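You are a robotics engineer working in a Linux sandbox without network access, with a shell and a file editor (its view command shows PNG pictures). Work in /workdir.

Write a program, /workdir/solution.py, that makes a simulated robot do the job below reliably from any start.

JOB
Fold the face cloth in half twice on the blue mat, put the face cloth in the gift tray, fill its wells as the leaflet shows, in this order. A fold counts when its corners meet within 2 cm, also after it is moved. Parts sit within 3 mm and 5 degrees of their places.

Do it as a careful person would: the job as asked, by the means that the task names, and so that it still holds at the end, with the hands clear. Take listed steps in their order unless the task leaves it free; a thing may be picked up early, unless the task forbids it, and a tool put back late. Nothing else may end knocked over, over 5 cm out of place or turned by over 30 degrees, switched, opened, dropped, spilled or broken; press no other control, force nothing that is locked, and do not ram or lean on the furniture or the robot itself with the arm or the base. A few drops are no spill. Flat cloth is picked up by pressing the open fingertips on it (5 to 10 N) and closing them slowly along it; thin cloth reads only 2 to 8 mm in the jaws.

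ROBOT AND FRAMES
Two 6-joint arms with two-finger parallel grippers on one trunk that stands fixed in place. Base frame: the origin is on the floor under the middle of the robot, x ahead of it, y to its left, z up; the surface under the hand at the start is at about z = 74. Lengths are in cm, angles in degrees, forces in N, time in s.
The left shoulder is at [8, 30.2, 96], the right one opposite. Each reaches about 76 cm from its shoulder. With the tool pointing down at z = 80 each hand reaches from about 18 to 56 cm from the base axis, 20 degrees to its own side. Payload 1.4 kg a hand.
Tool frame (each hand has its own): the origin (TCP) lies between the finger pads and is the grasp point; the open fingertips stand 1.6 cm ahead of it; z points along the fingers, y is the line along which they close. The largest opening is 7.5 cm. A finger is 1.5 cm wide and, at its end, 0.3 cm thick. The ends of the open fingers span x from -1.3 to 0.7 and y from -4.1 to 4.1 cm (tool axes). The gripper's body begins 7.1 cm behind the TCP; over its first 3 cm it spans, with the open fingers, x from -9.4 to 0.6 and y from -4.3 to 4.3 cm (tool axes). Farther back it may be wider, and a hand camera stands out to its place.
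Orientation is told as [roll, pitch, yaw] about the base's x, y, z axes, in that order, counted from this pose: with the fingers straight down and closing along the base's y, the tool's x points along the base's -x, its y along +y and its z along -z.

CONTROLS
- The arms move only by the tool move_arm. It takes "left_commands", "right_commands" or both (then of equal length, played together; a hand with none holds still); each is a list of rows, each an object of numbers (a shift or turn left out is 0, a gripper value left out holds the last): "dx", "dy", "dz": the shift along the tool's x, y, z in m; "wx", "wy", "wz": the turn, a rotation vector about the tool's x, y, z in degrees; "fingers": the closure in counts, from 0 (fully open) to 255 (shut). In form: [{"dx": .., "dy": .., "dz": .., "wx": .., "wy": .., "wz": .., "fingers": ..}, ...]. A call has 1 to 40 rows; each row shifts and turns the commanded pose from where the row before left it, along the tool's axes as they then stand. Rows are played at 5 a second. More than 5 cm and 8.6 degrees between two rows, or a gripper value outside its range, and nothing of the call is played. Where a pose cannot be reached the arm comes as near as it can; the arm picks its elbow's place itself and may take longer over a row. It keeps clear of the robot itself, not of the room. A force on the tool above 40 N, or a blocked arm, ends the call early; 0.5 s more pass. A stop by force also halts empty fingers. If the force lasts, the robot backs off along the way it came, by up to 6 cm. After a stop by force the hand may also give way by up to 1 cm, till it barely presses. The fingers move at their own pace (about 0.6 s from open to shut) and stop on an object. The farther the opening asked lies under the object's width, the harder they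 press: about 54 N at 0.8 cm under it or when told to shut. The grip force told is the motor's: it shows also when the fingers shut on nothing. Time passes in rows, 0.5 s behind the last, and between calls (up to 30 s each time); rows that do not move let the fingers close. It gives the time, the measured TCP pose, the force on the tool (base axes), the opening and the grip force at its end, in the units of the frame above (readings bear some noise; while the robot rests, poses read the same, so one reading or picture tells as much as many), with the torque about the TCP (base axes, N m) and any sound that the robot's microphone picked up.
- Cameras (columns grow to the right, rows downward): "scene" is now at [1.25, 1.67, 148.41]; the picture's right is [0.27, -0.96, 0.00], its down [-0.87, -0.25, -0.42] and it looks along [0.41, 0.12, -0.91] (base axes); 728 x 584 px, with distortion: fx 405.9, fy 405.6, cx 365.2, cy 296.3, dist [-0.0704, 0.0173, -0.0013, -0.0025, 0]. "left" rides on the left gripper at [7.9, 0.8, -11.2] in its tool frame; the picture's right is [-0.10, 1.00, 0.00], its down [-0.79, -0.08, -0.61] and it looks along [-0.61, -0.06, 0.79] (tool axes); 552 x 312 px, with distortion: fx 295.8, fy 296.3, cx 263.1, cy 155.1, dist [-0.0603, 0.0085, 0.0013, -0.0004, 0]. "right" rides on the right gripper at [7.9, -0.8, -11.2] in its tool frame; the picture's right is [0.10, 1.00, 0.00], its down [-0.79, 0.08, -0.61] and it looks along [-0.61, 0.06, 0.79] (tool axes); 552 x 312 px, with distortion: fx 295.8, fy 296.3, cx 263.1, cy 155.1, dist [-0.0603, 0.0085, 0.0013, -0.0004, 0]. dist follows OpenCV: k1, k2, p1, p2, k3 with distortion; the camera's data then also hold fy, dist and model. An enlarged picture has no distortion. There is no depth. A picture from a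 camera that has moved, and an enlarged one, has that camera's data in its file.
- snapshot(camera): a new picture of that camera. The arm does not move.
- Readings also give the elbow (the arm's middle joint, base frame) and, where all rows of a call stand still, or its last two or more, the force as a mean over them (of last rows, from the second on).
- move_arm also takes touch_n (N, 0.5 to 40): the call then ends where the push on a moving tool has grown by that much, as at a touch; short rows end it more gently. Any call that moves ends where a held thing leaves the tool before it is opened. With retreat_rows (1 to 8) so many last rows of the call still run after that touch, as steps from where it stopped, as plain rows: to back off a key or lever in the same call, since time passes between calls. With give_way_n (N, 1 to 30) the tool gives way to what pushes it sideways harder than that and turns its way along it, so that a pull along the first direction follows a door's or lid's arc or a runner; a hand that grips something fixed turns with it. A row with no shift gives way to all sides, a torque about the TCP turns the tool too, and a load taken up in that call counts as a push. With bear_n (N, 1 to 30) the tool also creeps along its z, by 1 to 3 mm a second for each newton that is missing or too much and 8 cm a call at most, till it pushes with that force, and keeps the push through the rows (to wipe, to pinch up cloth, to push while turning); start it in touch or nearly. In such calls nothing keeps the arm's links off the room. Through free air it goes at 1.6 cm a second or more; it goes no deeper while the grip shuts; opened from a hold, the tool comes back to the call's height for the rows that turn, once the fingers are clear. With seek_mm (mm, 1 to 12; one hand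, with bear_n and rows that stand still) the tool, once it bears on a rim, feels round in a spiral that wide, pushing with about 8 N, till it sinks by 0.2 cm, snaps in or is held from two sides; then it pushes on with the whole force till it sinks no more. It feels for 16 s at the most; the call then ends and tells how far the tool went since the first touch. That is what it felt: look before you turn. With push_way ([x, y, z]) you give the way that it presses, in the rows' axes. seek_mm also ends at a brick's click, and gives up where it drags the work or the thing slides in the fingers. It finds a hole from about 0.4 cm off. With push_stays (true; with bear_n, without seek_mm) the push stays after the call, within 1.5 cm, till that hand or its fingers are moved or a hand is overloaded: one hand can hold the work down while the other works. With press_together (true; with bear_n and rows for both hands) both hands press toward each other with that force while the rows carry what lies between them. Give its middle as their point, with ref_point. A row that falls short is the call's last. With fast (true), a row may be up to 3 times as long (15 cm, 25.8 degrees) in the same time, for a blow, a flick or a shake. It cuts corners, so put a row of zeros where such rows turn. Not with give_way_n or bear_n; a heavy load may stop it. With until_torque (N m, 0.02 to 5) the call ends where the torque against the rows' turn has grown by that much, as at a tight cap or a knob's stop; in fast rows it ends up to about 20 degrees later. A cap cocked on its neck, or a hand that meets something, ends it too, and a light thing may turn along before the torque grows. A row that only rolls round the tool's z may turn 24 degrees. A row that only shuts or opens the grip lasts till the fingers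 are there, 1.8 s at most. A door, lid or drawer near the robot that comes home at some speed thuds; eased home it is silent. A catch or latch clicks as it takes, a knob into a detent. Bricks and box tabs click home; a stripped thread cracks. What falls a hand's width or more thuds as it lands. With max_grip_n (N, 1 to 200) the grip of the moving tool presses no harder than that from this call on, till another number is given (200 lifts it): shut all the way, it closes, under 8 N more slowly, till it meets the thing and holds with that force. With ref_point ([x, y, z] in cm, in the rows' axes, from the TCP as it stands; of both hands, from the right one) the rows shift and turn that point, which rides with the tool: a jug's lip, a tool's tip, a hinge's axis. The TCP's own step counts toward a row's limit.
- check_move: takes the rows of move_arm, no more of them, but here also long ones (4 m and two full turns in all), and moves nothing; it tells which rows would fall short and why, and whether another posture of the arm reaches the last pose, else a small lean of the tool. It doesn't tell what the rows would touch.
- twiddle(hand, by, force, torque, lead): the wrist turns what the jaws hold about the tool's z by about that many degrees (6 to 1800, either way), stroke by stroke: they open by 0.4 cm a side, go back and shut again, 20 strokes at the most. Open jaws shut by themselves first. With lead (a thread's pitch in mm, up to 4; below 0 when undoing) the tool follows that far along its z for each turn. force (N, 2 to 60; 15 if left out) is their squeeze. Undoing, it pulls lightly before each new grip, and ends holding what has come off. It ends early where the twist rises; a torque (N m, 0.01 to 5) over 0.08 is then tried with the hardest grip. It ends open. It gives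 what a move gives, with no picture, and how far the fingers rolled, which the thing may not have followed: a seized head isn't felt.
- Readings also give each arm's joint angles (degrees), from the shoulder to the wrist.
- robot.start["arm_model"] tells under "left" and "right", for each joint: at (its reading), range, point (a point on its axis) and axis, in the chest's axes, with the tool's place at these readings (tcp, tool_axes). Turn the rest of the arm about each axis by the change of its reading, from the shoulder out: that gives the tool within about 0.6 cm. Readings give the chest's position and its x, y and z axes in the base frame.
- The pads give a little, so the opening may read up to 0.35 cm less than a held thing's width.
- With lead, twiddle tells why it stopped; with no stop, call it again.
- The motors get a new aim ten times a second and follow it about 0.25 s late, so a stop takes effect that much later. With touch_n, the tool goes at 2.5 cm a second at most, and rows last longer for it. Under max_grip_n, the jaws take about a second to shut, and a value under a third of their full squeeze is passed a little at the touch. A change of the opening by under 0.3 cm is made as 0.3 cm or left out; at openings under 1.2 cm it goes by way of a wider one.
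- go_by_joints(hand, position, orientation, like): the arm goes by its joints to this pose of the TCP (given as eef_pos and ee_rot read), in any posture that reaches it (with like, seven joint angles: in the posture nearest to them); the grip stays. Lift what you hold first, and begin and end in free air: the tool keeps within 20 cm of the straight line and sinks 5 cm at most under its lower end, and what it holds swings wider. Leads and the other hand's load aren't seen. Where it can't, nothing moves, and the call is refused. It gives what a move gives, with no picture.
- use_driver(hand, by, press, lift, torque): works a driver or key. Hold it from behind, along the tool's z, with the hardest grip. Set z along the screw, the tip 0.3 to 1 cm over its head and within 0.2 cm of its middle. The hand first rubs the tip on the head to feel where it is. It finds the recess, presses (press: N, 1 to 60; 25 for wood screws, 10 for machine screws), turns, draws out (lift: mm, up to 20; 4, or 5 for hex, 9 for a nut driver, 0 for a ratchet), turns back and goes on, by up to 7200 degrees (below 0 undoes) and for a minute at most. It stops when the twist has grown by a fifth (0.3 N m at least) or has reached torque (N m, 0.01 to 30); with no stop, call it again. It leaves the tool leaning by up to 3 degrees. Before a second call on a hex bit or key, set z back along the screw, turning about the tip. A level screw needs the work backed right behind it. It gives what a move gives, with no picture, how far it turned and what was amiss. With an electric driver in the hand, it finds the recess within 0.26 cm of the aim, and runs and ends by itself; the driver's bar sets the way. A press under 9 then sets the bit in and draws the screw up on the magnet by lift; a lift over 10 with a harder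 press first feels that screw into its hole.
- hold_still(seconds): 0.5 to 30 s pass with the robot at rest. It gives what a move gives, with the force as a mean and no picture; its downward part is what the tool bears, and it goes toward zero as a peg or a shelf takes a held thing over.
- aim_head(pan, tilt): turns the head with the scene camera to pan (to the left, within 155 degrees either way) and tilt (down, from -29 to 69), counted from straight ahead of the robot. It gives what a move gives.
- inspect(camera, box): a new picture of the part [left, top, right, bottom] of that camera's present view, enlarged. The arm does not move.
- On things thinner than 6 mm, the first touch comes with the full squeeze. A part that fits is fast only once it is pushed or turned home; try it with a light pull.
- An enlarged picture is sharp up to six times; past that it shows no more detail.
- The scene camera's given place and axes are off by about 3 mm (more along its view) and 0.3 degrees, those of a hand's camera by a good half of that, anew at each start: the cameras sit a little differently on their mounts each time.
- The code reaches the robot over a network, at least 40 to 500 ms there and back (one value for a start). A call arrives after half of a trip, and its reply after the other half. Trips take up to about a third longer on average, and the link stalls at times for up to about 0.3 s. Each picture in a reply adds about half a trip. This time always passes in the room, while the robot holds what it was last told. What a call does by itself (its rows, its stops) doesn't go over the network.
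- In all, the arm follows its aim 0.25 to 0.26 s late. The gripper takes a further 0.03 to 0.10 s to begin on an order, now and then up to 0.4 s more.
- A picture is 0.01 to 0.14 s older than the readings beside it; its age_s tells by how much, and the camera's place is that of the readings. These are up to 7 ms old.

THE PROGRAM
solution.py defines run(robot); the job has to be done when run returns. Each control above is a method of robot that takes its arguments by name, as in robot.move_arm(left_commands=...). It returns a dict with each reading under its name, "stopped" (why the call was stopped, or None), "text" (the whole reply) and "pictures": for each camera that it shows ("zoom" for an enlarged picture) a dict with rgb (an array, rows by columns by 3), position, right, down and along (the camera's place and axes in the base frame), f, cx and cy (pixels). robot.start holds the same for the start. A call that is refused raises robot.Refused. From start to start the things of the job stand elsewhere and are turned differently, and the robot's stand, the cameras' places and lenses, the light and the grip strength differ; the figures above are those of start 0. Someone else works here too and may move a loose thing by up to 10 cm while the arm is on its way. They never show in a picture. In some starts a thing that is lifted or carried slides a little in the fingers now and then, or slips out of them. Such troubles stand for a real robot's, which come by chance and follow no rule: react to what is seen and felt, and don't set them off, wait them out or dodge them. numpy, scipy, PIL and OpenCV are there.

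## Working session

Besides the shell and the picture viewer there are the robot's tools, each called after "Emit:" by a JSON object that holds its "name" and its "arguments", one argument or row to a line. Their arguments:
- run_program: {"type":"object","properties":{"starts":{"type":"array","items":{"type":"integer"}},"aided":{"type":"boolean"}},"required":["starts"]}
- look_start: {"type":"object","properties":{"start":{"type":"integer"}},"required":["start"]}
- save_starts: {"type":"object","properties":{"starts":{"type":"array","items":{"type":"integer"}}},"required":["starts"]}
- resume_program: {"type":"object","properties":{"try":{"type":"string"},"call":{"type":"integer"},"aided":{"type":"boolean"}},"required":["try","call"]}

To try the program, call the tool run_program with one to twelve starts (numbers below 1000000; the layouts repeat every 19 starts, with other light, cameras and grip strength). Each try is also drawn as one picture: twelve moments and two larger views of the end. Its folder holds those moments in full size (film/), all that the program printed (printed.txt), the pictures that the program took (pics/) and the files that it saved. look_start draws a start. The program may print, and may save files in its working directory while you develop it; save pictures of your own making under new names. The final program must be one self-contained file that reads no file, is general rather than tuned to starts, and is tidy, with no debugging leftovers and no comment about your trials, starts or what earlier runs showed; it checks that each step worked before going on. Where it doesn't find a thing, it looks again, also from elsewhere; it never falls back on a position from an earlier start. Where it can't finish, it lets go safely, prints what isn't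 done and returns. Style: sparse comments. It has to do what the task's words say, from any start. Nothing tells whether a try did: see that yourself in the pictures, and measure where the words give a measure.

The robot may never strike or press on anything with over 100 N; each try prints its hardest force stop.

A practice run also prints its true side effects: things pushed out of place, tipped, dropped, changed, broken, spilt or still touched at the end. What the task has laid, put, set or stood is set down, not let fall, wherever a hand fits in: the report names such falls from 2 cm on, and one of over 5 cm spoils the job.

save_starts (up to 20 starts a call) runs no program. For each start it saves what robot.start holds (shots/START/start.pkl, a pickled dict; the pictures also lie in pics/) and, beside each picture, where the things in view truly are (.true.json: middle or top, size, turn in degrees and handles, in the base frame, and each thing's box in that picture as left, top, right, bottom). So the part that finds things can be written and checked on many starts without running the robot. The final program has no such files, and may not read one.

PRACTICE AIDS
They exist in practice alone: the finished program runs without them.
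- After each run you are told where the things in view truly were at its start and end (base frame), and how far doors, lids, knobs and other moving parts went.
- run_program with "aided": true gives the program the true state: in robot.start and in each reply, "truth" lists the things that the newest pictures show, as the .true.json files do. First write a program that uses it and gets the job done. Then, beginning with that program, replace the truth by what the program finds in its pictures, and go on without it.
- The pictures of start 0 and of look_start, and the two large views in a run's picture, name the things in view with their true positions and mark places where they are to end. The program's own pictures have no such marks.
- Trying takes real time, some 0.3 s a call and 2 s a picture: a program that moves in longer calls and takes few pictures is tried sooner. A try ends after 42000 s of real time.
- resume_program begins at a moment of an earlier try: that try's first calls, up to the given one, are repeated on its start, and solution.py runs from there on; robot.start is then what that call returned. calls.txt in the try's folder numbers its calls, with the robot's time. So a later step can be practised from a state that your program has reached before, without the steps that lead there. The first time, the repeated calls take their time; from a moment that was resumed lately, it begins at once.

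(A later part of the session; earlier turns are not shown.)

```bash
cd /workdir && grep -h " seat " data/r038_*/log.txt data/r031_*/log.txt | cut -c10-130 | sort -k2,2 -s | awk '{print}' | head -120; cat src/f_goods.py
```

```text
     seat bottle in 1.33 (1.5) free 1.35 d[ 0  0 -2] t1 [55.4  5.7 78.3] t0 y-66.0 WELL[0 1]
     seat bottle in 1.30 (1.3) free 1.32 d[ 2  0 -4] t1 [55.4  5.7 78.3] t0 y-66.0 WELL[0 1]
     seat bottle in 1.34 (1.4) free 1.35 d[ 1  0 -3] t1 [55.1  8.  78.3] t0 y-12.0 WELL[1 0]
     seat bottle in 1.29 (1.5) free 1.31 d[  7   1 -10] t1 [55.1  8.  78.3] t0 y-12.0 WELL[0 1]
     seat bottle in 1.34 (1.2) free 1.36 d[ 0 -1 -2] t1 [ 48.  -13.9  78.3] t0 y-50.0 WELL[-1  1]
     seat bottle in 1.31 (1.0) free 1.33 d[ 3 -2 -6] t1 [ 48.  -13.9  78.3] t0 y-50.0 WELL[-1  1]
     seat bottle in 1.34 (0.6) free 1.35 d[ 1  0 -2] t1 [ 48.3 -12.3  78.3] t0 y-81.0 WELL[0 2]
     seat bottle in 1.31 (0.6) free 1.32 d[ 1  0 -1] t1 [ 48.3 -12.3  78.3] t0 y-81.0 WELL[0 2]
     seat bottle in 1.33 (1.0) free 1.35 d[ 4  0 -2] t1 [55.8 -1.9 78.3] t0 y-61.0 WELL[ 2 -1]
     seat bottle in 1.29 (1.3) free 1.32 d[ 4  0 -2] t3 [55.8 -1.9 78.3] t0 y-61.0 WELL[ 2 -1]
     seat bottle in 1.34 (0.9) free 1.34 d[ 3  1 -6] t0 [45.2  9.3 78.3] t0 y126.0 WELL[-1  2]
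     seat bottle in 1.30 (0.7) free 1.31 d[ 3  1 -5] t1 [45.2  9.3 78.3] t0 y126.0 WELL[-1  2]
     seat bottle in 1.37 (0.4) free 1.38 d[ 2  0 -2] t1 [48.9 -9.7 78.3] t0 y5.0 WELL[1 1]
     seat bottle in 1.35 (0.5) free 1.36 d[ 2  0 -2] t1 [48.9 -9.7 78.3] t0 y5.0 WELL[0 1]
     seat bottle in 1.35 (0.8) free 1.35 d[ 3  0 -2] t1 [61.3 -0.9 78.3] t0 y-162.0 WELL[ 1 -1]
     seat bottle in 1.35 (1.0) free 1.37 d[ 5 -2 -5] t1 [ 48.2 -13.9  78.3] t0 y-47.0 WELL[1 1]
     seat bottle in 1.32 (1.1) free 1.34 d[ 7 -3 -8] t1 [ 48.2 -13.9  78.3] t0 y-47.0 WELL[1 1]
     seat bottle in 1.34 (1.4) free 1.36 d[ 2 -2 -3] t1 [ 48.3 -12.2  78.3] t0 y-74.0 WELL[ 1 -1]
     seat bottle in 1.31 (1.5) free 1.33 d[ 6 -3 -8] t1 [ 48.3 -12.2  78.3] t0 y-74.0 WELL[ 1 -1]
     seat brush in 1.69 (0.9) free 1.69 d[ 2  0 -4] t1 [50.2 -5.6 76.2] t0 y-86.0 WELL[-1  1]
     seat brush in 1.71 (0.7) free 1.70 d[ 1  0 -3] t0 [50.3 -5.6 76.2] t0 y-86.0 WELL[0 1]
     seat brush in 1.69 (1.5) free 1.69 d[ 1 -1 -4] t1 [49.9 -3.5 76.2] t0 y-84.0 WELL[-1 -1]
     seat brush in 1.69 (1.4) free 1.69 d[ 0 -1 -3] t2 [49.9 -3.5 76.2] t0 y-84.0 WELL[-1 -1]
     seat brush in 1.54 (2.4) free 1.53 d[ 1 -3 -6] t5 [ 41.5 -24.5  76.2] t0 y-92.0 WELL[-1  1]
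     seat brush in 1.54 (2.3) free 1.52 d[ 1 -3 -6] t4 [ 41.5 -24.5  76.2] t0 y-92.0 WELL[-1  1]
     seat brush in 1.42 (0.8) free 1.44 d[ 2 -2 -3] t6 [ 42.4 -23.2  76.2] t0 y90.0 WELL[2 1]
     seat brush in 1.41 (0.8) free 1.56 d[  5  -3 -11] t7 [ 42.4 -23.2  76.2] t0 y90.0 WELL[2 1]
     seat brush in 1.59 (0.8) free 1.63 d[ 1 -1 -1] t3 [ 50.5 -13.1  76.2] t0 y-85.0 WELL[0 0]
     seat brush in 1.59 (0.8) free 1.63 d[ 1 -1 -1] t4 [ 50.5 -13.1  76.2] t0 y-85.0 WELL[0 0]
     seat brush in 1.70 (0.5) free 1.72 d[ 0  0 -2] t3 [40.4 -2.2 76.2] t0 y-84.0 WELL[1 1]
     seat brush in 1.71 (0.4) free 1.74 d[ 0  0 -2] t3 [40.4 -2.2 76.2] t0 y-84.0 WELL[1 1]
     seat brush in 1.52 (1.6) free 1.62 d[ 1 -3 -4] t5 [ 42.8 -20.6  76.2] t0 y91.0 WELL[-1  1]
     seat brush in 1.49 (1.1) free 1.62 d[ 1 -3 -4] t5 [ 42.8 -20.6  76.2] t0 y91.0 WELL[-2  1]
     seat brush in 1.51 (1.4) free 1.57 d[ 2 -5 -6] t6 [ 41.7 -24.7  76.2] t0 y-91.0 WELL[ 1 -1]
     seat brush in 1.50 (1.4) free 1.51 d[ 2 -4 -6] t4 [ 41.7 -24.7  76.2] t0 y-91.0 WELL[ 1 -1]
     seat brush in 1.49 (0.5) free 1.54 d[ 2 -4 -5] t7 [ 42.4 -23.   76.2] t0 y90.0 WELL[1 0]
     seat brush in 1.49 (0.5) free 1.51 d[ 5 -3 -9] t3 [ 42.4 -23.   76.2] t0 y90.0 WELL[1 0]
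     seat fizzer in 1.39 (0.7) free 1.40 d[-1  0  1] t2 [56.6 -6.7 76.1] t0 y3.0 WELL[1 0]
     seat fizzer in 1.39 (0.5) free 1.39 d[-1  0  0] t1 [56.6 -6.7 76.1] t0 y3.0 WELL[1 0]
     seat fizzer in 1.35 (4.5) free 1.39 d[0 0 6] t3 [ 57.5 -12.5  76.1] t180 y-31.0 WELL[0 0]
     seat fizzer in 1.24 (13.4) free 1.38 d[ -5 -13   3] t3 [54.9 -5.5 77.3] t0 y-74.0 WELL[-11 -12]
     seat fizzer in 1.39 (1.5) free 1.40 d[-2 -1  0] t2 [56.1 -4.5 76.1] t0 y-29.0 WELL[ 0 -2]
     seat fizzer in 1.38 (1.3) free 1.39 d[-1 -1 -1] t1 [56.2 -4.5 76.1] t0 y-29.0 WELL[ 0 -1]
     seat fizzer in 0.35 (4.6) free 1.36 d[ -7 -17   4] t3 [ 46.6 -27.7  77.3] t0 y155.0 WELL[-11 -14]
     seat fizzer in 1.39 (0.5) free 1.40 d[-1  0  1] t2 [ 47.7 -26.2  76.1] t0 y-175.0 WELL[0 2]
     seat fizzer in 1.38 (0.3) free 1.39 d[0 0 1] t2 [ 47.7 -26.2  76.1] t0 y-175.0 WELL[0 2]
     seat fizzer in 1.37 (0.9) free 1.38 d[-1  0  1] t2 [ 48.4 -24.8  76.1] t0 y1.0 WELL[1 0]
     seat fizzer in 1.37 (0.6) free 1.38 d[-1  0  1] t2 [ 48.4 -24.8  76.1] t0 y1.0 WELL[1 0]
     seat fizzer in 1.39 (1.2) free 1.40 d[-1 -1  1] t3 [ 56.6 -14.3  76.1] t0 y57.0 WELL[-1 -2]
     seat fizzer in 1.38 (1.3) free 1.39 d[ 0 -1  1] t2 [ 56.6 -14.3  76.1] t0 y57.0 WELL[-1 -2]
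     seat fizzer in 1.38 (0.8) free 1.39 d[0 1 1] t3 [46.6 -3.  76.1] t0 y42.0 WELL[0 1]
     seat fizzer in 1.38 (0.9) free 1.39 d[0 1 1] t3 [46.6 -3.  76.1] t0 y42.0 WELL[0 1]
     seat fizzer in 1.38 (1.6) free 1.39 d[-1 -1  1] t3 [ 49.  -22.3  76.1] t0 y79.0 WELL[-1 -2]
     seat fizzer in 1.38 (1.7) free 1.40 d[-1 -1  1] t2 [ 49.  -22.2  76.1] t0 y79.0 WELL[-1 -1]
     seat fizzer in 1.39 (0.8) free 1.40 d[0 1 1] t3 [ 57.4 -12.5  76.1] t0 y52.0 WELL[-1  0]
     seat fizzer in 1.39 (0.7) free 1.39 d[0 1 0] t2 [ 47.8 -26.2  76.1] t0 y-140.0 WELL[1 2]
     seat fizzer in 1.39 (0.7) free 1.39 d[0 1 0] t2 [ 47.8 -26.2  76.1] t0 y-140.0 WELL[1 2]
     seat fizzer in 1.39 (0.2) free 1.39 d[0 0 1] t3 [ 48.4 -24.4  76.1] t0 y-1.0 WELL[0 0]
     seat fizzer in 1.38 (0.2) free 1.39 d[0 0 1] t2 [ 48.4 -24.4  76.1] t0 y-1.0 WELL[0 0]
     seat soap in 1.33 (0.6) free 1.37 d[ 3  0 -2] t5 [49.5  3.7 76.8] t0 y-86.0 WELL[0 0]
     seat soap in 1.28 (1.7) free 1.35 d[ 3 -1 -2] t5 [49.2  5.8 76.8] t0 y-86.0 WELL[ 0 -2]
     seat soap in 1.27 (0.7) free 1.33 d[  7  -3 -11] t6 [ 41.9 -15.1  76.8] t180 y-92.0 WELL[-1  1]
     seat soap in 1.31 (0.7) free 1.36 d[ 5 -1 -3] t7 [ 42.3 -13.8  76.8] t0 y-90.0 WELL[1 1]
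     seat soap in 1.30 (2.0) free 1.36 d[ 5 -2 -2] t6 [49.8 -3.9 76.8] t0 y-85.0 WELL[ 1 -2]
     seat soap in 1.25 (1.0) free 1.31 d[ 4  1 -2] t6 [39.4  7.2 76.8] t0 y96.0 WELL[1 1]
     seat soap in 1.26 (2.2) free 1.33 d[ 5 -3 -3] t6 [ 42.9 -11.4  76.8] t0 y-89.0 WELL[ 1 -1]
     seat soap in 1.29 (0.8) free 1.31 d[ 8 -3 -9] t6 [ 42.  -15.1  76.8] t180 y-92.0 WELL[0 1]
     seat soap in 1.30 (1.5) free 1.34 d[ 5 -1 -2] t8 [ 42.3 -13.5  76.8] t0 y-89.0 WELL[2 1]
     seat tin in 1.36 (1.5) free 1.37 d[-2 -1  1] t1 [55.8 -0.4 75.9] t0 y36.0 WELL[ 0 -1]
     seat tin in 1.37 (1.4) free 1.38 d[-2 -1  1] t2 [56.  -0.5 75.9] t0 y36.0 WELL[ 0 -1]
     seat tin in 1.36 (1.8) free 1.37 d[ 0 -2  0] t1 [59.4 -6.7 75.9] t0 y-91.0 WELL[ 1 -1]
     seat tin in 1.37 (1.1) free 1.38 d[-1 -1  1] t1 [55.5  2.  75.9] t0 y177.0 WELL[ 1 -1]
     seat tin in 1.37 (0.8) free 1.38 d[-2 -1  1] t0 [55.8  1.8 75.9] t0 y177.0 WELL[ 1 -1]
     seat tin in 1.36 (1.8) free 1.38 d[ 0  1 -1] t2 [ 47.9 -19.8  75.9] t0 y101.0 WELL[0 2]
     seat tin in 1.36 (1.6) free 1.38 d[ 1  1 -1] t2 [ 47.9 -19.8  75.9] t0 y101.0 WELL[0 2]
     seat tin in 1.37 (1.3) free 1.38 d[0 1 0] t2 [ 48.4 -18.3  75.9] t0 y8.0 WELL[1 2]
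     seat tin in 1.37 (1.3) free 1.38 d[0 1 0] t1 [ 48.4 -18.3  75.9] t0 y8.0 WELL[1 2]
     seat tin in 1.38 (0.6) free 1.38 d[0 0 1] t2 [45.6 -8.  75.9] t0 y-114.0 WELL[0 1]
     seat tin in 1.37 (1.4) free 1.38 d[-2 -1  0] t1 [56.  -7.9 75.9] t0 y12.0 WELL[-2 -1]
     seat tin in 1.37 (1.3) free 1.38 d[-2  0  0] t1 [56.  -7.9 75.9] t0 y12.0 WELL[-2 -1]
     seat tin in 1.36 (1.8) free 1.38 d[-2  0  1] t2 [45.7  3.2 75.9] t0 y-37.0 WELL[-2  1]
     seat tin in 1.36 (1.7) free 1.37 d[-2  0  1] t1 [45.7  3.1 75.9] t0 y-37.0 WELL[-2  0]
     seat tin in 1.36 (0.7) free 1.38 d[ 0 -1  0] t1 [ 49.1 -15.9  75.9] t0 y-165.0 WELL[ 2 -2]
     seat tin in 1.36 (0.7) free 1.38 d[0 0 1] t1 [ 49.1 -15.9  75.9] t0 y-165.0 WELL[ 1 -1]
     seat tin in 1.37 (0.5) free 1.36 d[1 0 0] t1 [59.5 -6.6 75.9] t0 y-91.0 WELL[2 0]
     seat tin in 1.37 (1.1) free 1.38 d[-1  1  0] t1 [ 48.  -19.8  75.9] t0 y-144.0 WELL[1 2]
     seat tin in 1.37 (1.1) free 1.38 d[-1  1  0] t1 [ 48.  -19.8  75.9] t0 y-144.0 WELL[1 2]
     seat tin in 1.35 (2.2) free 1.37 d[-1 -2 -1] t1 [ 48.3 -18.3  75.9] t0 y8.0 WELL[ 0 -2]
     seat tin in 1.36 (2.1) free 1.37 d[-1 -2 -1] t1 [ 48.3 -18.3  75.9] t0 y8.0 WELL[ 0 -2]


COARSE, FINE = (0.35, 0.3), (0.2, 0.15, 0.12, 0.1, 0.08, 0.06, 0.06, 0.05)


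class Good:
    """A thing to be packed: its edges and the colours of its skin, about its middle, with z up."""

    def __init__(self, name, size, handle, cue, rests):
        self.name, self.size, self.handle, self.cue = name, np.array(size, float), handle, cue
        self.round = size[0] == size[1]
        self.rests = [from_rotvec(r) for r in rests]
        self.edges, self.skin = [], []

    def rim(self, radius, z, below, above):
        """A ring between two faces, each given by the slope of its normal."""
        for a in np.linspace(0, 360, int(14 * radius), endpoint=False):
            normals = [way(a) * np.cos(np.radians(s)) + UP * np.sin(np.radians(s)) for s in (below, above)]
            self.edges.append((way(a) * radius + UP * z, way(a + 90), *normals, np.zeros(3)))

    def barrel(self, radius, low, high, colours):
        for a in range(0, 360, 15):
            for z in np.linspace(low, high, int((high - low) / 0.6) + 2)[1:-1]:
                self.edges.append((way(a) * radius + UP * z, UP, way(a - 7.5), way(a + 7.5), np.ones(3)))
                if a % 30 == 0:
                    self.skin.append((way(a) * radius + UP * z, way(a), colours))

    def disc(self, radius, z, colours):
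        for p in np.vstack([circle(0.8 * radius, n=12), circle(0.4 * radius, n=6)]):
            self.skin.append((at(p, z), UP * np.sign(z), colours))

    def line(self, a, b, one, other):
        a, b = np.array(a, float), np.array(b, float)
        n = int(dist(a, b) / 0.5)
        self.edges += [(a + (b - a) * (i + 0.5) / n, unit(b - a), one, other, np.zeros(3)) for i in range(n)]

    def block(self, half, lift, colours):
        axes, half = np.eye(3), np.array(half, float)
        for i in range(3):
            u, v, w = (axes[(i + k) % 3] for k in range(3))
            for s in (-1, 1):
                for t in (-1, 1):
                    mid = (s * v + t * w) * half + UP * lift
                    self.line(mid - u * (half - 0.2), mid + u * (half - 0.2), s * v, t * w)
                for a in np.linspace(-1, 1, int(half @ v / 0.45) + 1):
                    for b in np.linspace(-1, 1, int(half @ w / 0.45) + 1):
                        p = s * u * half + (a * v + b * w) * (half - 0.4) + UP * lift
                        self.skin.append((p, s * u, colours(p, s * u)))

    def done(self):
        self.points, self.tangents, self.one, self.other, smooth = np.array(self.edges, np.float32).swapaxes(0, 1)
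        self.smooth = smooth[:, 0] > 0
        self.spots, self.normals = (np.array([s[k] for s in self.skin], np.float32) for k in (0, 1))
        self.paints = {c: np.array([s[2] == c for s in self.skin]) for c in {s[2] for s in self.skin} if c}
        self.hull = np.vstack([self.points[~self.smooth], self.spots])
        self.corners = self.hull[np.unique((self.hull @ grid(*[(-1, -0.4, 0, 0.4, 1)] * 3).T).argmax(0))]
        return self

    def extent(self, direction):
        """Its size along one of its own axes, or across a round one."""
        return self.size[np.argmax(np.abs(direction))]

    def odds(self, rest):
        """What counts against its lying this way up; the brush's bare back looks like much else."""
        return 0.06 * (rest[2, 2] < 0.9) + 0.15 * (rest[2, 2] < -0.9 and not self.round)

    def levelled(self, R):
        """The nearest axes with which it lies still on a level top."""
        up = R[:, np.argmax(abs(R[2]))]
        if self.round:
            up = R[:, 2] if abs(R[2, 2]) > 0.7 else unit(UP - R[:, 2] * R[2, 2])
        up = up * np.sign(up[2])
        return turn(np.cross(up, UP), np.degrees(np.arccos(min(up[2], 1)))) @ R


def make_goods():
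    """The goods, in the leaflet's order."""
    upright, on_side, over = (0, 0, 0), (90, 0, 0), (180, 0, 0)
    tin = Good('tin', (4.6, 4.6, 2.8), 0.85, 'white cream', (upright, on_side, over))
    tin.rim(2.21, 1.37, 0, 90), tin.rim(2.18, -1.37, -90, 0)
    tin.barrel(2.21, -1.4, 1.4, ''), tin.disc(2.1, 1.4, 'white cream'), tin.disc(2.1, -1.4, '')

    fizzer = Good('fizzer', (3.8, 3.8, 3.2), 0.65, 'cyan', (upright, on_side))
    fizzer.rim(1.83, 1.11, 0, 80), fizzer.rim(1.84, -1.54, -90, 0)
    fizzer.barrel(1.85, -1.6, 1.2, 'cyan'), fizzer.disc(1.6, 1.45, 'cyan white'), fizzer.disc(1.7, -1.6, 'cyan white')

    bottle = Good('bottle', (3.2, 3.2, 7.6), 0.0, 'amber', (upright, on_side))
    bottle.rim(1.56, -3.75, -90, 0), bottle.rim(1.56, 1.12, 0, 25), bottle.rim(0.96, 3.77, 0, 90), bottle.rim(0.96, 2.28, 0, 0)
    bottle.barrel(1.57, -3.8, 1.2, 'amber cream'), bottle.barrel(0.94, 2.3, 3.8, 'black')
    bottle.disc(0.95, 3.8, 'black'), bottle.disc(1.5, -3.8, 'amber')
    bottle.skin += [(way(a) * 1.45 + UP * z, way(a) + 0.4 * UP, 'amber') for a in range(0, 360, 20) for z in (0.8, 1.3)]

    soap = Good('soap', (6.4, 2.4, 4.6), 0.8, 'purple', (upright, on_side, (0, 90, 0)))
    soap.block((3.14, 1.14, 2.22), 0, lambda p, n: 'cream white' if abs(p[0]) < 1.7 else 'purple')
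    for x in (-1.77, 1.77):
        for s in (-1, 1):
            soap.line((x, s * 1.2, -2.2), (x, s * 1.2, 2.2), [0, s, 0], [0, s, 0])
            soap.line((x, -1.1, s * 2.3), (x, 1.1, s * 2.3), s * UP, s * UP)

    brush = Good('brush', (7.2, 2.6, 3.5), 0.3, 'bristles', (upright, on_side, over))
    brush.block((3.5, 1.25, 1.06), -0.58, lambda p, n: '' if n[2] > 0 else 'brown wood')
    brush.skin += [((0.745 * i, 0.72 * j, 1.75), UP, 'tips') for i in range(-4, 5) for j in (-1, 0, 1)]
    brush.skin += [((0.75 * i, 0.6 * j, 1.2), unit([0, j, 0.3]), 'bristles') for i in range(-4, 5) for j in (-1, 1)]
    return [g.done() for g in (tin, fizzer, bottle, brush, soap)]


class Sight:
    """A picture made ready for matching the goods; nothing shows below the floor."""

    def __init__(self, view, mat, near, hidden=None, floor=0.0, sharpest=22.0):
        scale = view.f[0] / dist(view.pos, near)
        self.view = view.scaled(min(1.0, sharpest / scale))
        self.scale = min(scale, sharpest)
        self.open = np.ones((self.view.h, self.view.w), np.float32)
        if hidden is not None:
            self.open -= cv2.resize(hidden, (self.view.w, self.view.h), interpolation=cv2.INTER_NEAREST)
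        self.open[[0, -1]] = self.open[:, [0, -1]] = 0
        self.floor = floor
        self.maps = colour_shares(self.view, mat)
        light = cv2.GaussianBlur(np.log(self.view.rgb.astype(np.float32) + 25), (0, 0), 0.9)
        gy, gx = np.gradient(light, axis=(0, 1))
        power = (gx * gx + gy * gy).sum(-1) + 0.035 ** 2
        self.maps['slant'] = np.dstack([(gx * gx - gy * gy).sum(-1) / power, 2 * (gx * gy).sum(-1) / power])
        grey = light.mean(-1)
        spots = self.soften(grey, 0.1) - self.soften(grey, 0.35)
        dots = self.soften(grey, 0.14) - self.soften(grey, 0.3)
        dots /= np.maximum(ndi.maximum_filter(dots, 1 + 2 * int(0.25 * self.scale)), 0.06)
        self.maps['tips'] = (dots * abs(dots)).clip(-0.5) * np.minimum(1, self.get('white cream', 0) + 0.3)
        self.maps['bristles'] = np.clip(self.soften(np.minimum(abs(spots), 0.15), 0.4) / 0.1, 0, 1) ** 2

    def soften(self, image, blur):
        return cv2.GaussianBlur(image, (0, 0), max(0.3, blur * self.scale))

    def get(self, names, blur):
        if (names, blur) not in self.maps:
            image = sum(self.maps[n] for n in names.split())
            if names == 'tips':
                image = ndi.maximum_filter(image, 1 + 2 * int(2.2 * blur * self.scale))
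            image = self.soften(image, blur)
            self.maps[names, blur] = image * np.hypot(1, 0.75 * blur * self.scale) if names == 'slant' else np.minimum(image, 1)
        return self.maps[names, blur]

    def score(self, good, places, axes, blur):
        """How well the edges and the colours agree, for each of these poses."""
        axes, places = np.asarray(axes, np.float32), np.asarray(places, np.float32)[:, None]
        eye = (self.view.pos.astype(np.float32) - places) @ axes
        back = axes.swapaxes(1, 2)
        a, b = (((eye - good.points) * n).sum(-1) > 0 for n in (good.one, good.other))
        points, spots = good.points @ back + places, good.spots @ back + places
        px = self.view.project(points)
        t = self.view.project(points + 0.1 * good.tangents @ back) - px
        weight = np.where(good.smooth, a ^ b, a | b) * sample(self.open, px) * (points[..., 2] > self.floor)
        slant = sample(self.get('slant', blur), px)
        agree = -(slant[..., 0] * (t[..., 0] ** 2 - t[..., 1] ** 2) + slant[..., 1] * 2 * t[..., 0] * t[..., 1])
        agree = np.tanh(1.5 * agree / ((t * t).sum(-1) + 0.1))
        edges = (agree * weight).sum(1) / (weight.sum(1) + 3)
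        px = self.view.project(spots)
        facing = np.clip(((eye - good.spots) * good.normals).sum(-1) / np.linalg.norm(eye, axis=-1), 0, 0.5)
        facing, total, count = facing * sample(self.open, px) * (spots[..., 2] > self.floor), 0, 0
        for paint, which in good.paints.items():
            seen = facing[:, which].sum(1) + 1.5
            share, shown = (sample(self.get(paint, blur / 2), px[:, which]) * facing[:, which]).sum(1) / seen, 1 - 1.5 / seen
            total, count = total + share, count + shown
            if paint == 'tips':
                edges += 0.8 * (share - 0.5 * shown)
        return edges + 0.6 * (total + 0.05) / (count + 0.2)


def climb(score, x, spread, blurs, count=160):
    """Finds the best x nearby: random trials, drawn ever closer round the best ones."""
    dice, x, spread = np.random.default_rng(0), np.array(x, float), np.array(spread, float)
    shape = np.diag(spread ** 2)
    for blur in blurs:
        trials = np.vstack([x, dice.multivariate_normal(x, shape, count)])
        best = trials[np.argsort(-score(trials, blur))[:count // 8]]
        weights = np.linspace(1, 0.2, len(best))
        shape = 0.3 * shape + 0.7 * np.cov((best - x).T, aweights=weights) + 0.25 * np.outer(best[0] - x, best[0] - x)
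        x = np.average(best, 0, weights)
    return x, float(score(x[None], blurs[-1])[0])


class Found:
    """A good as it was seen."""

    def __init__(self, good, p, R, score=0.0):
        self.good, self.p, self.R, self.score = good, p, R, score

    def solid(self):
        return self.good.hull @ self.R.T + self.p


def seated(good, tray):
    return Found(good, tray.well(good.name) + UP * good.size[2] / 2, turn(UP, tray.pose[2] + 90))


def free_fit(sight, found, axes, spread, blurs):
    """The pose nearby that fits best, shifted along and turned about these axes by about that spread."""
    def poses(x):
        x = x * spread
        return found.p + x[:, :3] @ axes.T, from_rotvec(x[:, 3:] @ axes.T) @ found.R

    def score(x, blur):
        return sight.score(found.good, *poses(x), blur) - 0.01 * (np.sqrt(1 + dot(x, x)) - 1)
    x, value = climb(score, np.zeros(6), np.ones(6), blurs)
    return Found(found.good, *(a[0] for a in poses(x[None])), value)


class Ground:
    """How high above the mat the things are on which a good may lie."""
    CELL, LOW = 0.1, np.array([0.0, -70.0])

    def __init__(self, board, tray, cloth_packed):
        compartment = tray.HEIGHT + 0.4 if cloth_packed else tray.FLOOR
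        parts = [(board, board.OUTLINE, board.HEIGHT), (tray, tray.OUTLINE, tray.HEIGHT), (tray, tray.INLAY, tray.FOAM),
                 (tray, rectangle((9.5, 9.5), tray.COMPARTMENT[:2]), compartment)]
        self.exact = np.zeros((1700, 900), np.float32)
        for thing, outline, height in parts + [(tray, well, tray.FLOOR) for well in tray.WELLS.values()]:
            cv2.fillConvexPoly(self.exact, self.cells(thing.world(at(outline, 0))), height)
        self.least, self.most = cv2.erode(self.exact, np.ones((7, 7))), cv2.dilate(self.exact, np.ones((7, 7)))

    def cells(self, points):
        return np.round((points[..., :2] - self.LOW) / self.CELL).clip(0, [899, 1699]).astype(np.int32)

    def under(self, points, heights):
        cells = self.cells(points)
        return heights[cells[..., 1], cells[..., 0]]

    def rest(self, good, rest, x):
        """Poses from rows of (x, y, yaw, two tilts), let down on the ground, and how unlikely each is."""
        places, axes, tilt = at(x[:, :2], MAT_Z), from_rotvec(x[:, 2:3] * UP) @ rest, at(x[:, 3:], 0)
        low = self.under(places, self.least)
        uneven = self.under(good.hull @ axes.swapaxes(1, 2) + places[:, None], self.most).max(1) > low
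        axes = from_rotvec(tilt * uneven[:, None]) @ axes
        hull = good.hull @ axes.swapaxes(1, 2)
        heights = self.under(hull + places[:, None], self.exact)
        on_low = low - hull[..., 2].min(1)
        on_high = np.where(heights > low[:, None], heights - hull[..., 2], 0).max(1)
        gap = np.minimum(abs(on_low - on_high), np.linalg.norm(tilt, axis=1) / 10 + (on_high > on_low))
        gap *= uneven & (self.under(places, self.most) == low)
        places[:, 2] += np.maximum(on_low, on_high)
        return places, axes, 0.08 * gap + (1e-3 if good.round else 3e-3) * np.linalg.norm(tilt, axis=1)


def settle_fit(sight, good, rest, x, ground, spread, blurs):
    def score(x, blur):
        places, axes, odd = ground.rest(good, rest, x)
        return sight.score(good, places, axes, blur) - odd - good.odds(rest)
    x, value = climb(score, x, spread, blurs)
    places, axes, _ = ground.rest(good, rest, x[None])
    return Found(good, places[0], axes[0], value)


def refit(sight, found, ground, spread, blurs):
    rest = found.good.levelled(found.R)
    return settle_fit(sight, found.good, rest, np.r_[found.p[:2], 0, to_rotvec(found.R @ rest.T)[:2]], ground, spread, blurs)


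def seek_good(sight, good, ground, area):
    """The likeliest pose of a good within that outline."""
    cue = sight.get(good.cue, 0.9) - 0.7 * sight.get(good.cue, 3.0)
    rows, cols = np.nonzero((cue == ndi.maximum_filter(cue, int(3 * sight.scale))) & (cue > 0.03) & (sight.open > 0))
    peaks = sight.view.on_level(np.c_[cols, rows], MAT_Z + 2.8)[np.argsort(-cue[rows, cols])]
    seeds, steps = [], np.arange(-1.8, 1.9, 0.6)
    for peak in peaks[outside_by(area, peaks) < 0][:5]:
        for k, rest in enumerate(good.rests):
            upright = abs(rest[2, 2]) > 0.9
            yaws = [0] if good.round and upright else np.arange(0, 180 if good.name == 'soap' or upright else 360, 15)
            x = grid(peak[0] + steps, peak[1] + steps, yaws, [0], [0])
            value = sight.score(good, *ground.rest(good, rest, x)[:2], 0.3)
            seeds.append((value.max(), k, x[value.argmax()]))
    seeds.sort(key=lambda seed: -seed[0])
    seeds = [seed for seed in seeds if seed[1] == 0][:2] + [seed for seed in seeds if seed[1] > 0][:3]
    found = [settle_fit(sight, good, good.rests[k], x, ground, (0.4, 0.4, 7, 10, 10), (0.25, 0.2, 0.15, 0.12, 0.08, 0.08))
             for _, k, x in seeds]
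    return max(found, key=lambda one: one.score, default=None)
```

```bash
cd /workdir && tail -32 data/r038_276/log.txt | cut -c1-200; for n in 278 279; do echo "#### $n"; sed -n '/== tin/,/does not sit/p' data/r038_$n/log.txt | grep -v "^ *[0-9]*/ *[0-9]* >" | tail -42 | cut -c1-170; done
```

```text
1154/4582    1r  r[ 25.9 -43.9  98.1] e[ 3 -1  1] Fz0 o5.62 [ 40.7 -39.   75.6] t180 y-162.0
1156/4589    8r  r[ 41.9 -39.5  83.2] e[-2  3  1] Fz1 o5.62 [ 40.7 -39.   75.6] t180 y-162.0
1156/4591     pick d[-5  1  0] r[0 0 0] s1.15 [ 40.7 -39.   75.6] t180 y-162.0
1158/4596    2r  r[ 41.  -39.4  80.9] e[-2  2  2] Fz0 o5.62 [ 40.7 -39.   75.6] t180 y-162.0
1159/4598    1r  r[ 41.1 -39.6  80.7] e[-1  1  0] Fz1 o5.62 [ 40.7 -39.   75.6] t180 y-162.0
1159/4600     pick d[ 0 -1  0] r[ 0  0 -1] s1.16 [ 40.7 -39.   75.6] t180 y-162.0
1161/4604    1r  r[ 41.  -39.8  79. ] e[1 0 0] Fz0 o5.62 [ 40.7 -39.   75.6] t180 y-162.0
1162/4607    2r  r[ 40.7 -39.8  77.2] e[ 1  0 -1] Fz2 o5.62 [ 40.7 -39.   75.6] t180 y-162.0
1164/4612    1r max_grip_n  r[ 40.6 -39.9  77.1] e[ 0 -1 -2] Fz1 o3.67 [ 40.7 -39.1  75.6] t178 y-162.0
1165/4616    1r  r[ 40.5 -39.9  78.3] e[-1  0 -3] Fz-3 o3.67 [ 40.6 -39.1  76.8] t178 y-162.0
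1171/4637    21r  r[ 57.7 -13.1  81.2] e[-2  0 -3] Fz-0 o3.67 [ 57.5 -12.8  79.7] t180 y-32.0 WELL[ 1 -3]
1171/4640     feel d[ 3 -1 -4] r[0 0 0] s1.26 [ 57.5 -12.8  79.7] t180 y-32.0 WELL[ 1 -3]
1171/4640     tray x[ 0.2 -0.3 -0.3  0.  -0.2  0. ] sd[2.9 1.7 0.8 0.5 0.9 0.9]
1171/4640     well d[ -1   2 -41] r[0 0 0] s0.00 [ 57.5 -12.8  79.7] t180 y-32.0 WELL[ 1 -3]
1173/4649    4r  r[ 57.7 -12.9  79.9] e[ 1 -1  2] Fz0 o3.67 [ 57.6 -12.7  78.5] t179 y-32.0 WELL[ 2 -2]
1173/4651     feel d[0 0 0] r[0 0 0] s1.26 [ 57.6 -12.7  78.4] t179 y-32.0 WELL[ 2 -2]
1173/4652     tray x[ 0.  -0.  -0.   0.  -0.1 -0. ] sd[1.7 1.3 0.7 0.4 0.5 0.5]
1173/4652     well d[ -2   2 -28] r[0 0 0] s0.00 [ 57.6 -12.7  78.4] t179 y-32.0 WELL[ 2 -2]
1176/4660    3r  r[ 57.5 -12.8  78.9] e[-1 -1  0] Fz0 o3.67 [ 57.3 -12.6  77.4] t179 y-31.0 WELL[-1 -2]
1176/4660 > try_well
1177/4666    4r  r[ 57.7 -12.8  78.9] e[0 0 0] Fz0 o3.67 [ 57.4 -12.5  77.4] t179 y-31.0 WELL[-1 -1]
1177/4666     AIM fizzer right lean -10 w 3.8 [0. 1.]
1180/4675    8r bear_n  r[ 57.7 -12.9  77.5] e[0 0 0] Fz7 o3.67 [ 57.5 -12.5  76.1] t179 y-31.0 WELL[0 0]
1180/4675 < try_well 0.3730068138930278
1182/4683    1r  r[ 57.8 -12.9  77.7] e[1 0 2] Fz1 o4.57 [ 57.5 -12.5  76.1] t180 y-31.0 WELL[0 0]
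1184/4686    4r  r[ 57.4 -12.5  82.5] e[  0   0 -11] Fz-1 o4.57 [ 57.5 -12.5  76.1] t180 y-31.0 WELL[0 0]
1189/4700    24r  r[ 25.6 -43.8  98. ] e[-1 -1  0] Fz1 o4.57 [ 57.5 -12.5  76.1] t180 y-31.0 WELL[0 0]
1189/4703     wood Tray [ 47.5  -3.3 -17.6] 0.92
1189/4706     seat fizzer in 1.35 (4.5) free 1.39 d[0 0 6] t3 [ 57.5 -12.5  76.1] t180 y-31.0 WELL[0 0]
1189/4706 PRINT Stopped, as the fizzer does not sit in its well. Not done: fizzer into its well, bottle into its well, brush into its well, soap into its well.
1189/4706 > back_off
1189/4716 == end tin [ 2 -2] fizzer [0 0] bottle [43.  58.2 78.7] t0 y-131.0 brush [44.5 48.4 76.4] t10 y105.0 soap [49.2 65.7 77.2] t0 y178.0 [[38.5,8.4,76.2],[37.5,8.0,74.8],[36.4,7.9,75.3],[37.9,8.
#### 278
 390/2001    25r  l[33.3 20.9 78.8] e[1 0 2] Fz2 o3.61 [34.5 20.3 77.7] t2 y-29.0
 390/2004     feel d[-1 -1 -1] r[0 0 0] s1.12 [34.5 20.3 77.7] t2 y-29.0
 391/2010    2r  l[33.1 20.9 77.5] e[1 0 1] Fz1 o3.61 [34.3 20.4 76.4] t2 y-29.0
 393/2017    6r bear_n  l[33.1 21.  77. ] e[0 0 0] Fz1 o3.61 [34.3 20.4 75.9] t2 y-29.0
 394/2020    1r  l[33.1 21.  76.9] e[ 0  0 -1] Fz1 o5.62 [34.2 20.2 75.6] t0 y-29.0
 396/2024    4r  l[32.8 20.8 82.8] e[ 2  0 -1] Fz-2 o5.62 [34.2 20.2 75.6] t0 y-29.0
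 400/2036    20r  l[-8.9 59.5 99.2] e[-5 -2  2] Fz-2 o5.62 [34.2 20.2 75.6] t0 y-29.0
 400/2038     wood Tray [42.1  1.4  4.8] 0.99
 400/2040     wood Board [ 46.1  66.4 -83.4] 0.94
 400/2050 PLAN fizzer [33.7 20.6 75.6] tilt 0 s1.36 [34.2 20.2 75.6] t0 y-29.0 -> right yaw 90 lean 30 w3.8 fit 1.0 None
 406/2061    1r  r[ 25.2 -43.7  98.1] e[0 0 0] Fz0 o5.56 [34.2 20.2 75.6] t0 y-29.0
 412/2076    23r  r[33.8 16.6 82. ] e[ 2 -2  0] Fz-0 o5.56 [34.2 20.2 75.6] t0 y-29.0
 412/2078     pick d[-3 14  2] r[ 2 -2  4] s1.21 [34.2 20.2 75.6] t0 y-29.0
 414/2082    2r  r[33.6 19.3 80.2] e[ 2 -2  1] Fz-0 o5.56 [34.2 20.2 75.6] t0 y-29.0
 414/2084    1r  r[33.4 19.5 80.1] e[0 0 1] Fz0 o5.56 [34.2 20.2 75.6] t0 y-29.0
 414/2086     pick d[-2  0  1] r[ 0  0 -2] s1.21 [34.2 20.2 75.6] t0 y-29.0
 416/2090    1r  r[33.3 20.3 78.7] e[ 0 -1  0] Fz2 o5.56 [34.2 20.2 75.6] t0 y-29.0
 417/2093    2r  r[33.1 21.2 77. ] e[-1  0 -1] Fz0 o5.56 [34.2 20.2 75.6] t0 y-29.0
 418/2096    1r  r[33.3 21.2 76.9] e[ 1  0 -2] Fz0 o5.56 [34.2 20.2 75.6] t0 y-29.0
 419/2098    1r  r[33.3 21.5 77.3] e[1 3 2] Fz0 o5.56 [34.2 20.2 75.6] t0 y-29.0
 420/2102    1r max_grip_n  r[33.3 21.5 77.3] e[1 2 2] Fz1 o3.61 [34.3 20.2 75.6] t0 y-29.0
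 422/2109    2r  r[33.3 21.2 82.1] e[ 0 -3 -5] Fz-2 o3.61 [34.2 20.  80.3] t1 y-29.0
 423/2112    1r  r[33.2 21.4 82.7] e[-1 -1  1] Fz-1 o3.61 [34.1 20.2 80.8] t0 y-29.0
 426/2125    13r  r[54.7 -3.9 82.1] e[-2  1  5] Fz0 o3.61 [55.1 -4.7 81.2] t1 y-73.0 WELL[-8 -4]
 426/2127     feel d[-3  2  7] r[0 1 0] s1.19 [55.1 -4.7 81.1] t1 y-73.0 WELL[-8 -4]
 426/2127     tray x[ 0.1 -0.1  0.3 -0.  -0.3  0.1] sd[1.  1.3 0.9 0.4 0.2 0.5]
 426/2127     well d[  0  -4 -42] r[ 0 -1  0] s0.00 [55.1 -4.7 81.1] t1 y-73.0 WELL[-8 -4]
 429/2134    5r  r[54.7 -4.3 80.3] e[ 0  0 -2] Fz1 o3.61 [55.  -5.  79.3] t1 y-74.0 WELL[-10  -7]
 429/2136     feel d[-2 -1  3] r[0 1 0] s1.22 [55.  -5.  79.3] t1 y-74.0 WELL[-10  -7]
 429/2136     tray x[-0.   0.1  0.1 -0.1  0.1  0. ] sd[0.8 1.2 0.7 0.3 0.2 0.4]
 429/2136     well d[ -2  -3 -22] r[ 0 -1  0] s0.00 [55.  -5.  79.3] t1 y-74.0 WELL[-10  -7]
 431/2143    3r  r[54.6 -4.7 79.8] e[ 1 -1  0] Fz0 o3.61 [54.9 -5.4 78.9] t3 y-74.0 WELL[-11 -11]
 432/2148    4r  r[54.3 -4.7 79.8] e[-1  0  0] Fz1 o3.61 [54.7 -5.5 78.9] t2 y-74.0 WELL[-13 -12]
 432/2148     AIM fizzer right lean 30 w 3.8 [-18.  -1.]
 434/2157    8r bear_n  r[54.4 -4.7 78.2] e[0 0 0] Fz8 o3.61 [54.8 -5.5 77.4] t2 y-74.0 WELL[-12 -12]
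 434/2157 < try_well 0.13895892703443735
 435/2161    1r  r[54.4 -4.7 77.9] e[ 0 -1 -3] Fz2 o4.62 [54.9 -5.5 77.3] t0 y-74.0 WELL[-11 -12]
 437/2164    4r  r[53.1 -5.8 83.1] e[-1  1 -6] Fz-2 o4.62 [54.9 -5.5 77.3] t0 y-74.0 WELL[-11 -12]
 441/2173    18r  r[ 26.2 -43.8  98.3] e[6 0 3] Fz1 o4.62 [54.9 -5.5 77.3] t0 y-74.0 WELL[-11 -12]
 441/2175     wood Tray [42.1  1.4  4.8] 0.95
 441/2177     seat fizzer in 1.24 (13.4) free 1.38 d[ -5 -13   3] t3 [54.9 -5.5 77.3] t0 y-74.0 WELL[-11 -12]
 441/2177 PRINT Trying again, as the fizzer does not sit in its well.
#### 279
 454/2233    1r  r[32.1  9.5 79.1] e[1 2 0] Fz1 o5.45 [32.5  8.4 75.6] t0 y171.0
 454/2234    1r  r[32.   9.3 78.9] e[ 0  0 -2] Fz-0 o5.45 [32.5  8.4 75.6] t0 y171.0
 455/2236    2r  r[32.3  9.4 77.4] e[0 1 0] Fz2 o5.45 [32.5  8.4 75.6] t0 y171.0
 457/2239    1r max_grip_n  r[32.4  9.4 77.3] e[ 1  0 -1] Fz2 o3.60 [32.5  8.5 75.6] t0 y171.0
 459/2246    2r stopped in row 2 (right hand): the held thing left the tool; the commanded pose is now the measured one r[32.4  9.5 81.7] e[0 0 0] Fz0 o1.16 [31.5  8.5 75
 459/2246 TEXT time: 459.3 | left_eef_pos: [-8.64, 59.19, 99.44] | left_ee_rot: [-0.5, -0.7, 119.3] | left_force: [-0.3, -0.7, -0.2] | left_ft_torque: [0.01, -0.01, 0.01]
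 459/2246 PRINT Trying again, as stopped in row 2 (right hand): the held thing left the tool; the commanded pose is now the measured one.
 460/2247    1r  r[32.4  9.5 81.7] e[0 0 0] Fz-0 o2.67 [31.5  8.5 75.6] t0 y170.0
 462/2249    3r  r[31.9  9.5 87.5] e[ 0  0 -2] Fz-2 o2.67 [31.5  8.5 75.6] t0 y170.0
 466/2257    20r  r[ 25.6 -43.8  98. ] e[-1  0  0] Fz-0 o2.67 [31.5  8.5 75.6] t0 y170.0
 466/2258     wood Tray [ 35.4 -19.2  -1.8] 0.98
 466/2259     wood Board [33.3 45.6 86.5] 0.97
 466/2273 PLAN fizzer [31.7  8.9 75.6] tilt 0 s1.35 [31.5  8.5 75.6] t0 y170.0 -> right yaw 60 lean 30 w3.8 fit 1.0 None
 474/2281    1r  r[ 25.5 -43.8  98. ] e[-2  0  0] Fz2 o5.57 [31.5  8.5 75.6] t0 y170.0
 478/2288    18r  r[29.6  5.6 82.2] e[-3 -1  1] Fz0 o5.57 [31.5  8.5 75.6] t0 y170.0
 478/2290     pick d[ 1 12  3] r[-1 -2 -1] s1.17 [31.5  8.5 75.6] t0 y170.0
 480/2292    2r  r[30.4  7.9 80.5] e[-2 -1  3] Fz2 o5.57 [31.5  8.5 75.6] t0 y170.0
 480/2293    1r  r[30.6  8.  80.1] e[ 0  0 -1] Fz2 o5.57 [31.5  8.5 75.6] t0 y170.0
 480/2295     pick d[-2 -1  1] r[ 0 -3 -1] s1.25 [31.5  8.5 75.6] t0 y170.0
 482/2297    1r  r[30.8  8.5 78.7] e[ 0 -1 -1] Fz2 o5.57 [31.5  8.5 75.6] t0 y170.0
 483/2298    2r  r[31.2  9.4 77.2] e[0 0 0] Fz2 o5.57 [31.5  8.5 75.6] t0 y170.0
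 484/2301    1r max_grip_n  r[31.3  9.5 77.2] e[1 1 0] Fz-0 o3.65 [31.5  8.5 75.6] t0 y170.0
 486/2305    1r  r[31.4  9.4 80.6] e[ 0 -1 -4] Fz-2 o3.65 [31.4  8.4 78.9] t0 y170.0
 490/2316    20r  r[ 47.4 -26.3  81.1] e[-2 -1 -3] Fz-0 o3.65 [ 47.1 -26.8  79.9] t1 y154.0 WELL[-6 -5]
 490/2318     feel d[-3  1  9] r[0 1 0] s1.20 [ 47.1 -26.8  79.9] t1 y154.0 WELL[-6 -5]
 490/2318     tray x[-0.1  0.5 -0.2 -0.1 -0.1 -0. ] sd[0.9 1.5 0.8 0.4 0.2 0.5]
 490/2318     well d[ -1  -3 -29] r[ 0 -2 -1] s0.00 [ 47.1 -26.8  79.9] t1 y154.0 WELL[-6 -5]
 492/2322    3r  r[ 47.3 -26.7  80.9] e[1 0 3] Fz2 o3.65 [ 47.1 -27.   79.8] t3 y155.0 WELL[-6 -7]
 492/2324     feel d[-5  0 11] r[0 3 0] s1.06 [ 47.1 -27.   79.8] t3 y155.0 WELL[-6 -7]
 492/2324     tray x[ 0.  -0.1  0.1  0.   0.1  0.1] sd[0.8 1.3 0.7 0.3 0.2 0.4]
 492/2324     well d[ -9  -8 -22] r[ 0 -2  0] s0.00 [ 47.1 -27.   79.8] t3 y155.0 WELL[-6 -7]
 495/2329    5r  r[ 46.4 -27.5  80.3] e[0 0 0] Fz-0 o3.65 [ 46.2 -27.8  79.2] t5 y155.0 WELL[-14 -15]
 496/2332    4r  r[ 46.4 -27.7  80.3] e[ 0 -1  0] Fz0 o3.65 [ 46.2 -27.9  79.2] t5 y155.0 WELL[-14 -16]
 496/2332     AIM fizzer right lean 30 w 3.8 [-22.  -0.]
 498/2339    8r bear_n  r[ 46.7 -27.6  78.5] e[0 0 0] Fz10 o3.65 [ 46.5 -27.8  77.5] t6 y155.0 WELL[-11 -15]
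 498/2339 < try_well -0.11549531687884951
 499/2341    1r  r[ 46.5 -27.6  78.2] e[-2  0 -3] Fz3 o4.64 [ 46.6 -27.7  77.3] t0 y155.0 WELL[-11 -14]
 500/2343    3r  r[ 45.3 -29.1  83.7] e[ 1 -2 -2] Fz-2 o4.64 [ 46.6 -27.7  77.3] t0 y155.0 WELL[-11 -14]
 504/2349    15r  r[ 25.9 -43.7  98.1] e[2 1 1] Fz-2 o4.64 [ 46.6 -27.7  77.3] t0 y155.0 WELL[-11 -14]
 504/2351     wood Tray [ 35.4 -19.3  -1.8] 0.94
 504/2353     seat fizzer in 0.35 (4.6) free 1.36 d[ -7 -17   4] t3 [ 46.6 -27.7  77.3] t0 y155.0 WELL[-11 -14]
 504/2353 PRINT Trying again, as the fizzer does not sit in its well.
```

```bash
cd /workdir && for n in 276 278 279 283; do echo $n $(ls runs/038_start$n | grep -E "^g.*fizzer.png" | head -24); done; cat tools/keep.sh; cat tools/t72.py | head -30
```

```text
276 g008_pick_fizzer.png g009_pick_fizzer.png g010_feel_fizzer.png g011_pick_fizzer.png g012_pick_fizzer.png g013_feel_fizzer.png g015_feel_fizzer.png g017_feel_fizzer.png g018_pick_fizzer.png g019_pick_fizzer.png g020_feel_fizzer.png g022_feel_fizzer.png g024_feel_fizzer.png g025_pick_fizzer.png g026_pick_fizzer.png g027_pick_fizzer.png g028_pick_fizzer.png g029_pick_fizzer.png g030_pick_fizzer.png g031_feel_fizzer.png g032_pick_fizzer.png g033_pick_fizzer.png g034_feel_fizzer.png g035_pick_fizzer.png
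278 g008_pick_fizzer.png g009_pick_fizzer.png g010_feel_fizzer.png g011_pick_fizzer.png g012_pick_fizzer.png g013_feel_fizzer.png g015_feel_fizzer.png g017_seat_fizzer.png g018_pick_fizzer.png g019_pick_fizzer.png g020_feel_fizzer.png g022_feel_fizzer.png g024_seat_fizzer.png g047_seat_fizzer.png
279 g014_pick_fizzer.png g015_pick_fizzer.png g016_feel_fizzer.png g017_pick_fizzer.png g018_pick_fizzer.png g019_pick_fizzer.png g020_pick_fizzer.png g021_feel_fizzer.png g023_feel_fizzer.png g025_seat_fizzer.png g026_pick_fizzer.png g027_pick_fizzer.png g028_feel_fizzer.png g030_feel_fizzer.png g032_seat_fizzer.png g064_seat_fizzer.png
283 g008_pick_fizzer.png g009_pick_fizzer.png g010_pick_fizzer.png g011_pick_fizzer.png g012_pick_fizzer.png g013_pick_fizzer.png g014_pick_fizzer.png g015_pick_fizzer.png g016_pick_fizzer.png g017_pick_fizzer.png g018_pick_fizzer.png g019_pick_fizzer.png g020_pick_fizzer.png g021_pick_fizzer.png
#!/bin/bash
# keep.sh RUN: copy logs and pkls
cd /workdir; for d in runs/$1_start*; do n=${d##*start}; mkdir -p data/r$1_$n; cp $d/log.txt $d/*.pkl data/r$1_$n/ 2>/dev/null; done
"""insertions: aim error and depth of each try"""
import sys,re
for r in sys.argv[1:]:
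    L=open('/workdir/'+r+'/log.txt').read().split('\n');out=[];cur=None
    for k,l in enumerate(L):
        if ' feel d' in l: fs=re.search(r' s(\d\.\d+)',l)[1]
        if ' well d' in l: cur=None
        m=re.search(r'AIM (\w+) (\w)\w+ lean (\S+) w (\S+) \[(.*)\]',l)
        if m:
            h=re.search(r'try_well (\S+)',L[k+2]);e=','.join('%d'%float(x) for x in m[5].split())
            if cur is None: cur=['%s %s%s s%s'%(m[1][:3],m[2],m[3],fs)];out.append(cur)
            cur.append('(%s)%s'%(e,'%.1f'%float(h[1]) if h else '?'))
    print(r[-7:],' | '.join(' '.join(c) for c in out))
```

```bash
cd /workdir && cat > tools/mont.py <<'E'
"""montage: mont.py out cols files..."""
import sys,cv2,numpy as np
ims=[cv2.imread(f) for f in sys.argv[3:]];c=int(sys.argv[2])
h,w=312,552
out=[]
for f,im in zip(sys.argv[3:],ims):
    s=min(w/im.shape[1],h/im.shape[0]);im=cv2.resize(im,None,fx=s,fy=s);t=np.zeros((h,w,3),np.uint8);t[:im.shape[0],:im.shape[1]]=im[:h,:w]
    cv2.putText(t,f.split('start')[-1],(3,14),0,0.45,(0,255,255),1);out.append(t)
while len(out)%c: out.append(np.zeros((h,w,3),np.uint8))
cv2.imwrite(sys.argv[1],np.vstack([np.hstack(out[i:i+c]) for i in range(0,len(out),c)]))
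E
R=runs/038_start; python3 tools/mont.py pics/a.png 3 ${R}278/g012_pick_fizzer.png ${R}278/g013_feel_fizzer.png ${R}278/g015_feel_fizzer.png ${R}279/g020_pick_fizzer.png ${R}279/g021_feel_fizzer.png ${R}279/g023_feel_fizzer.png ${R}276/g011_pick_fizzer.png ${R}276/g012_pick_fizzer.png ${R}276/g013_feel_fizzer.png ${R}283/g008_pick_fizzer.png ${R}283/g009_pick_fizzer.png ${R}283/g012_pick_fizzer.png
```

```text
(no output)
```

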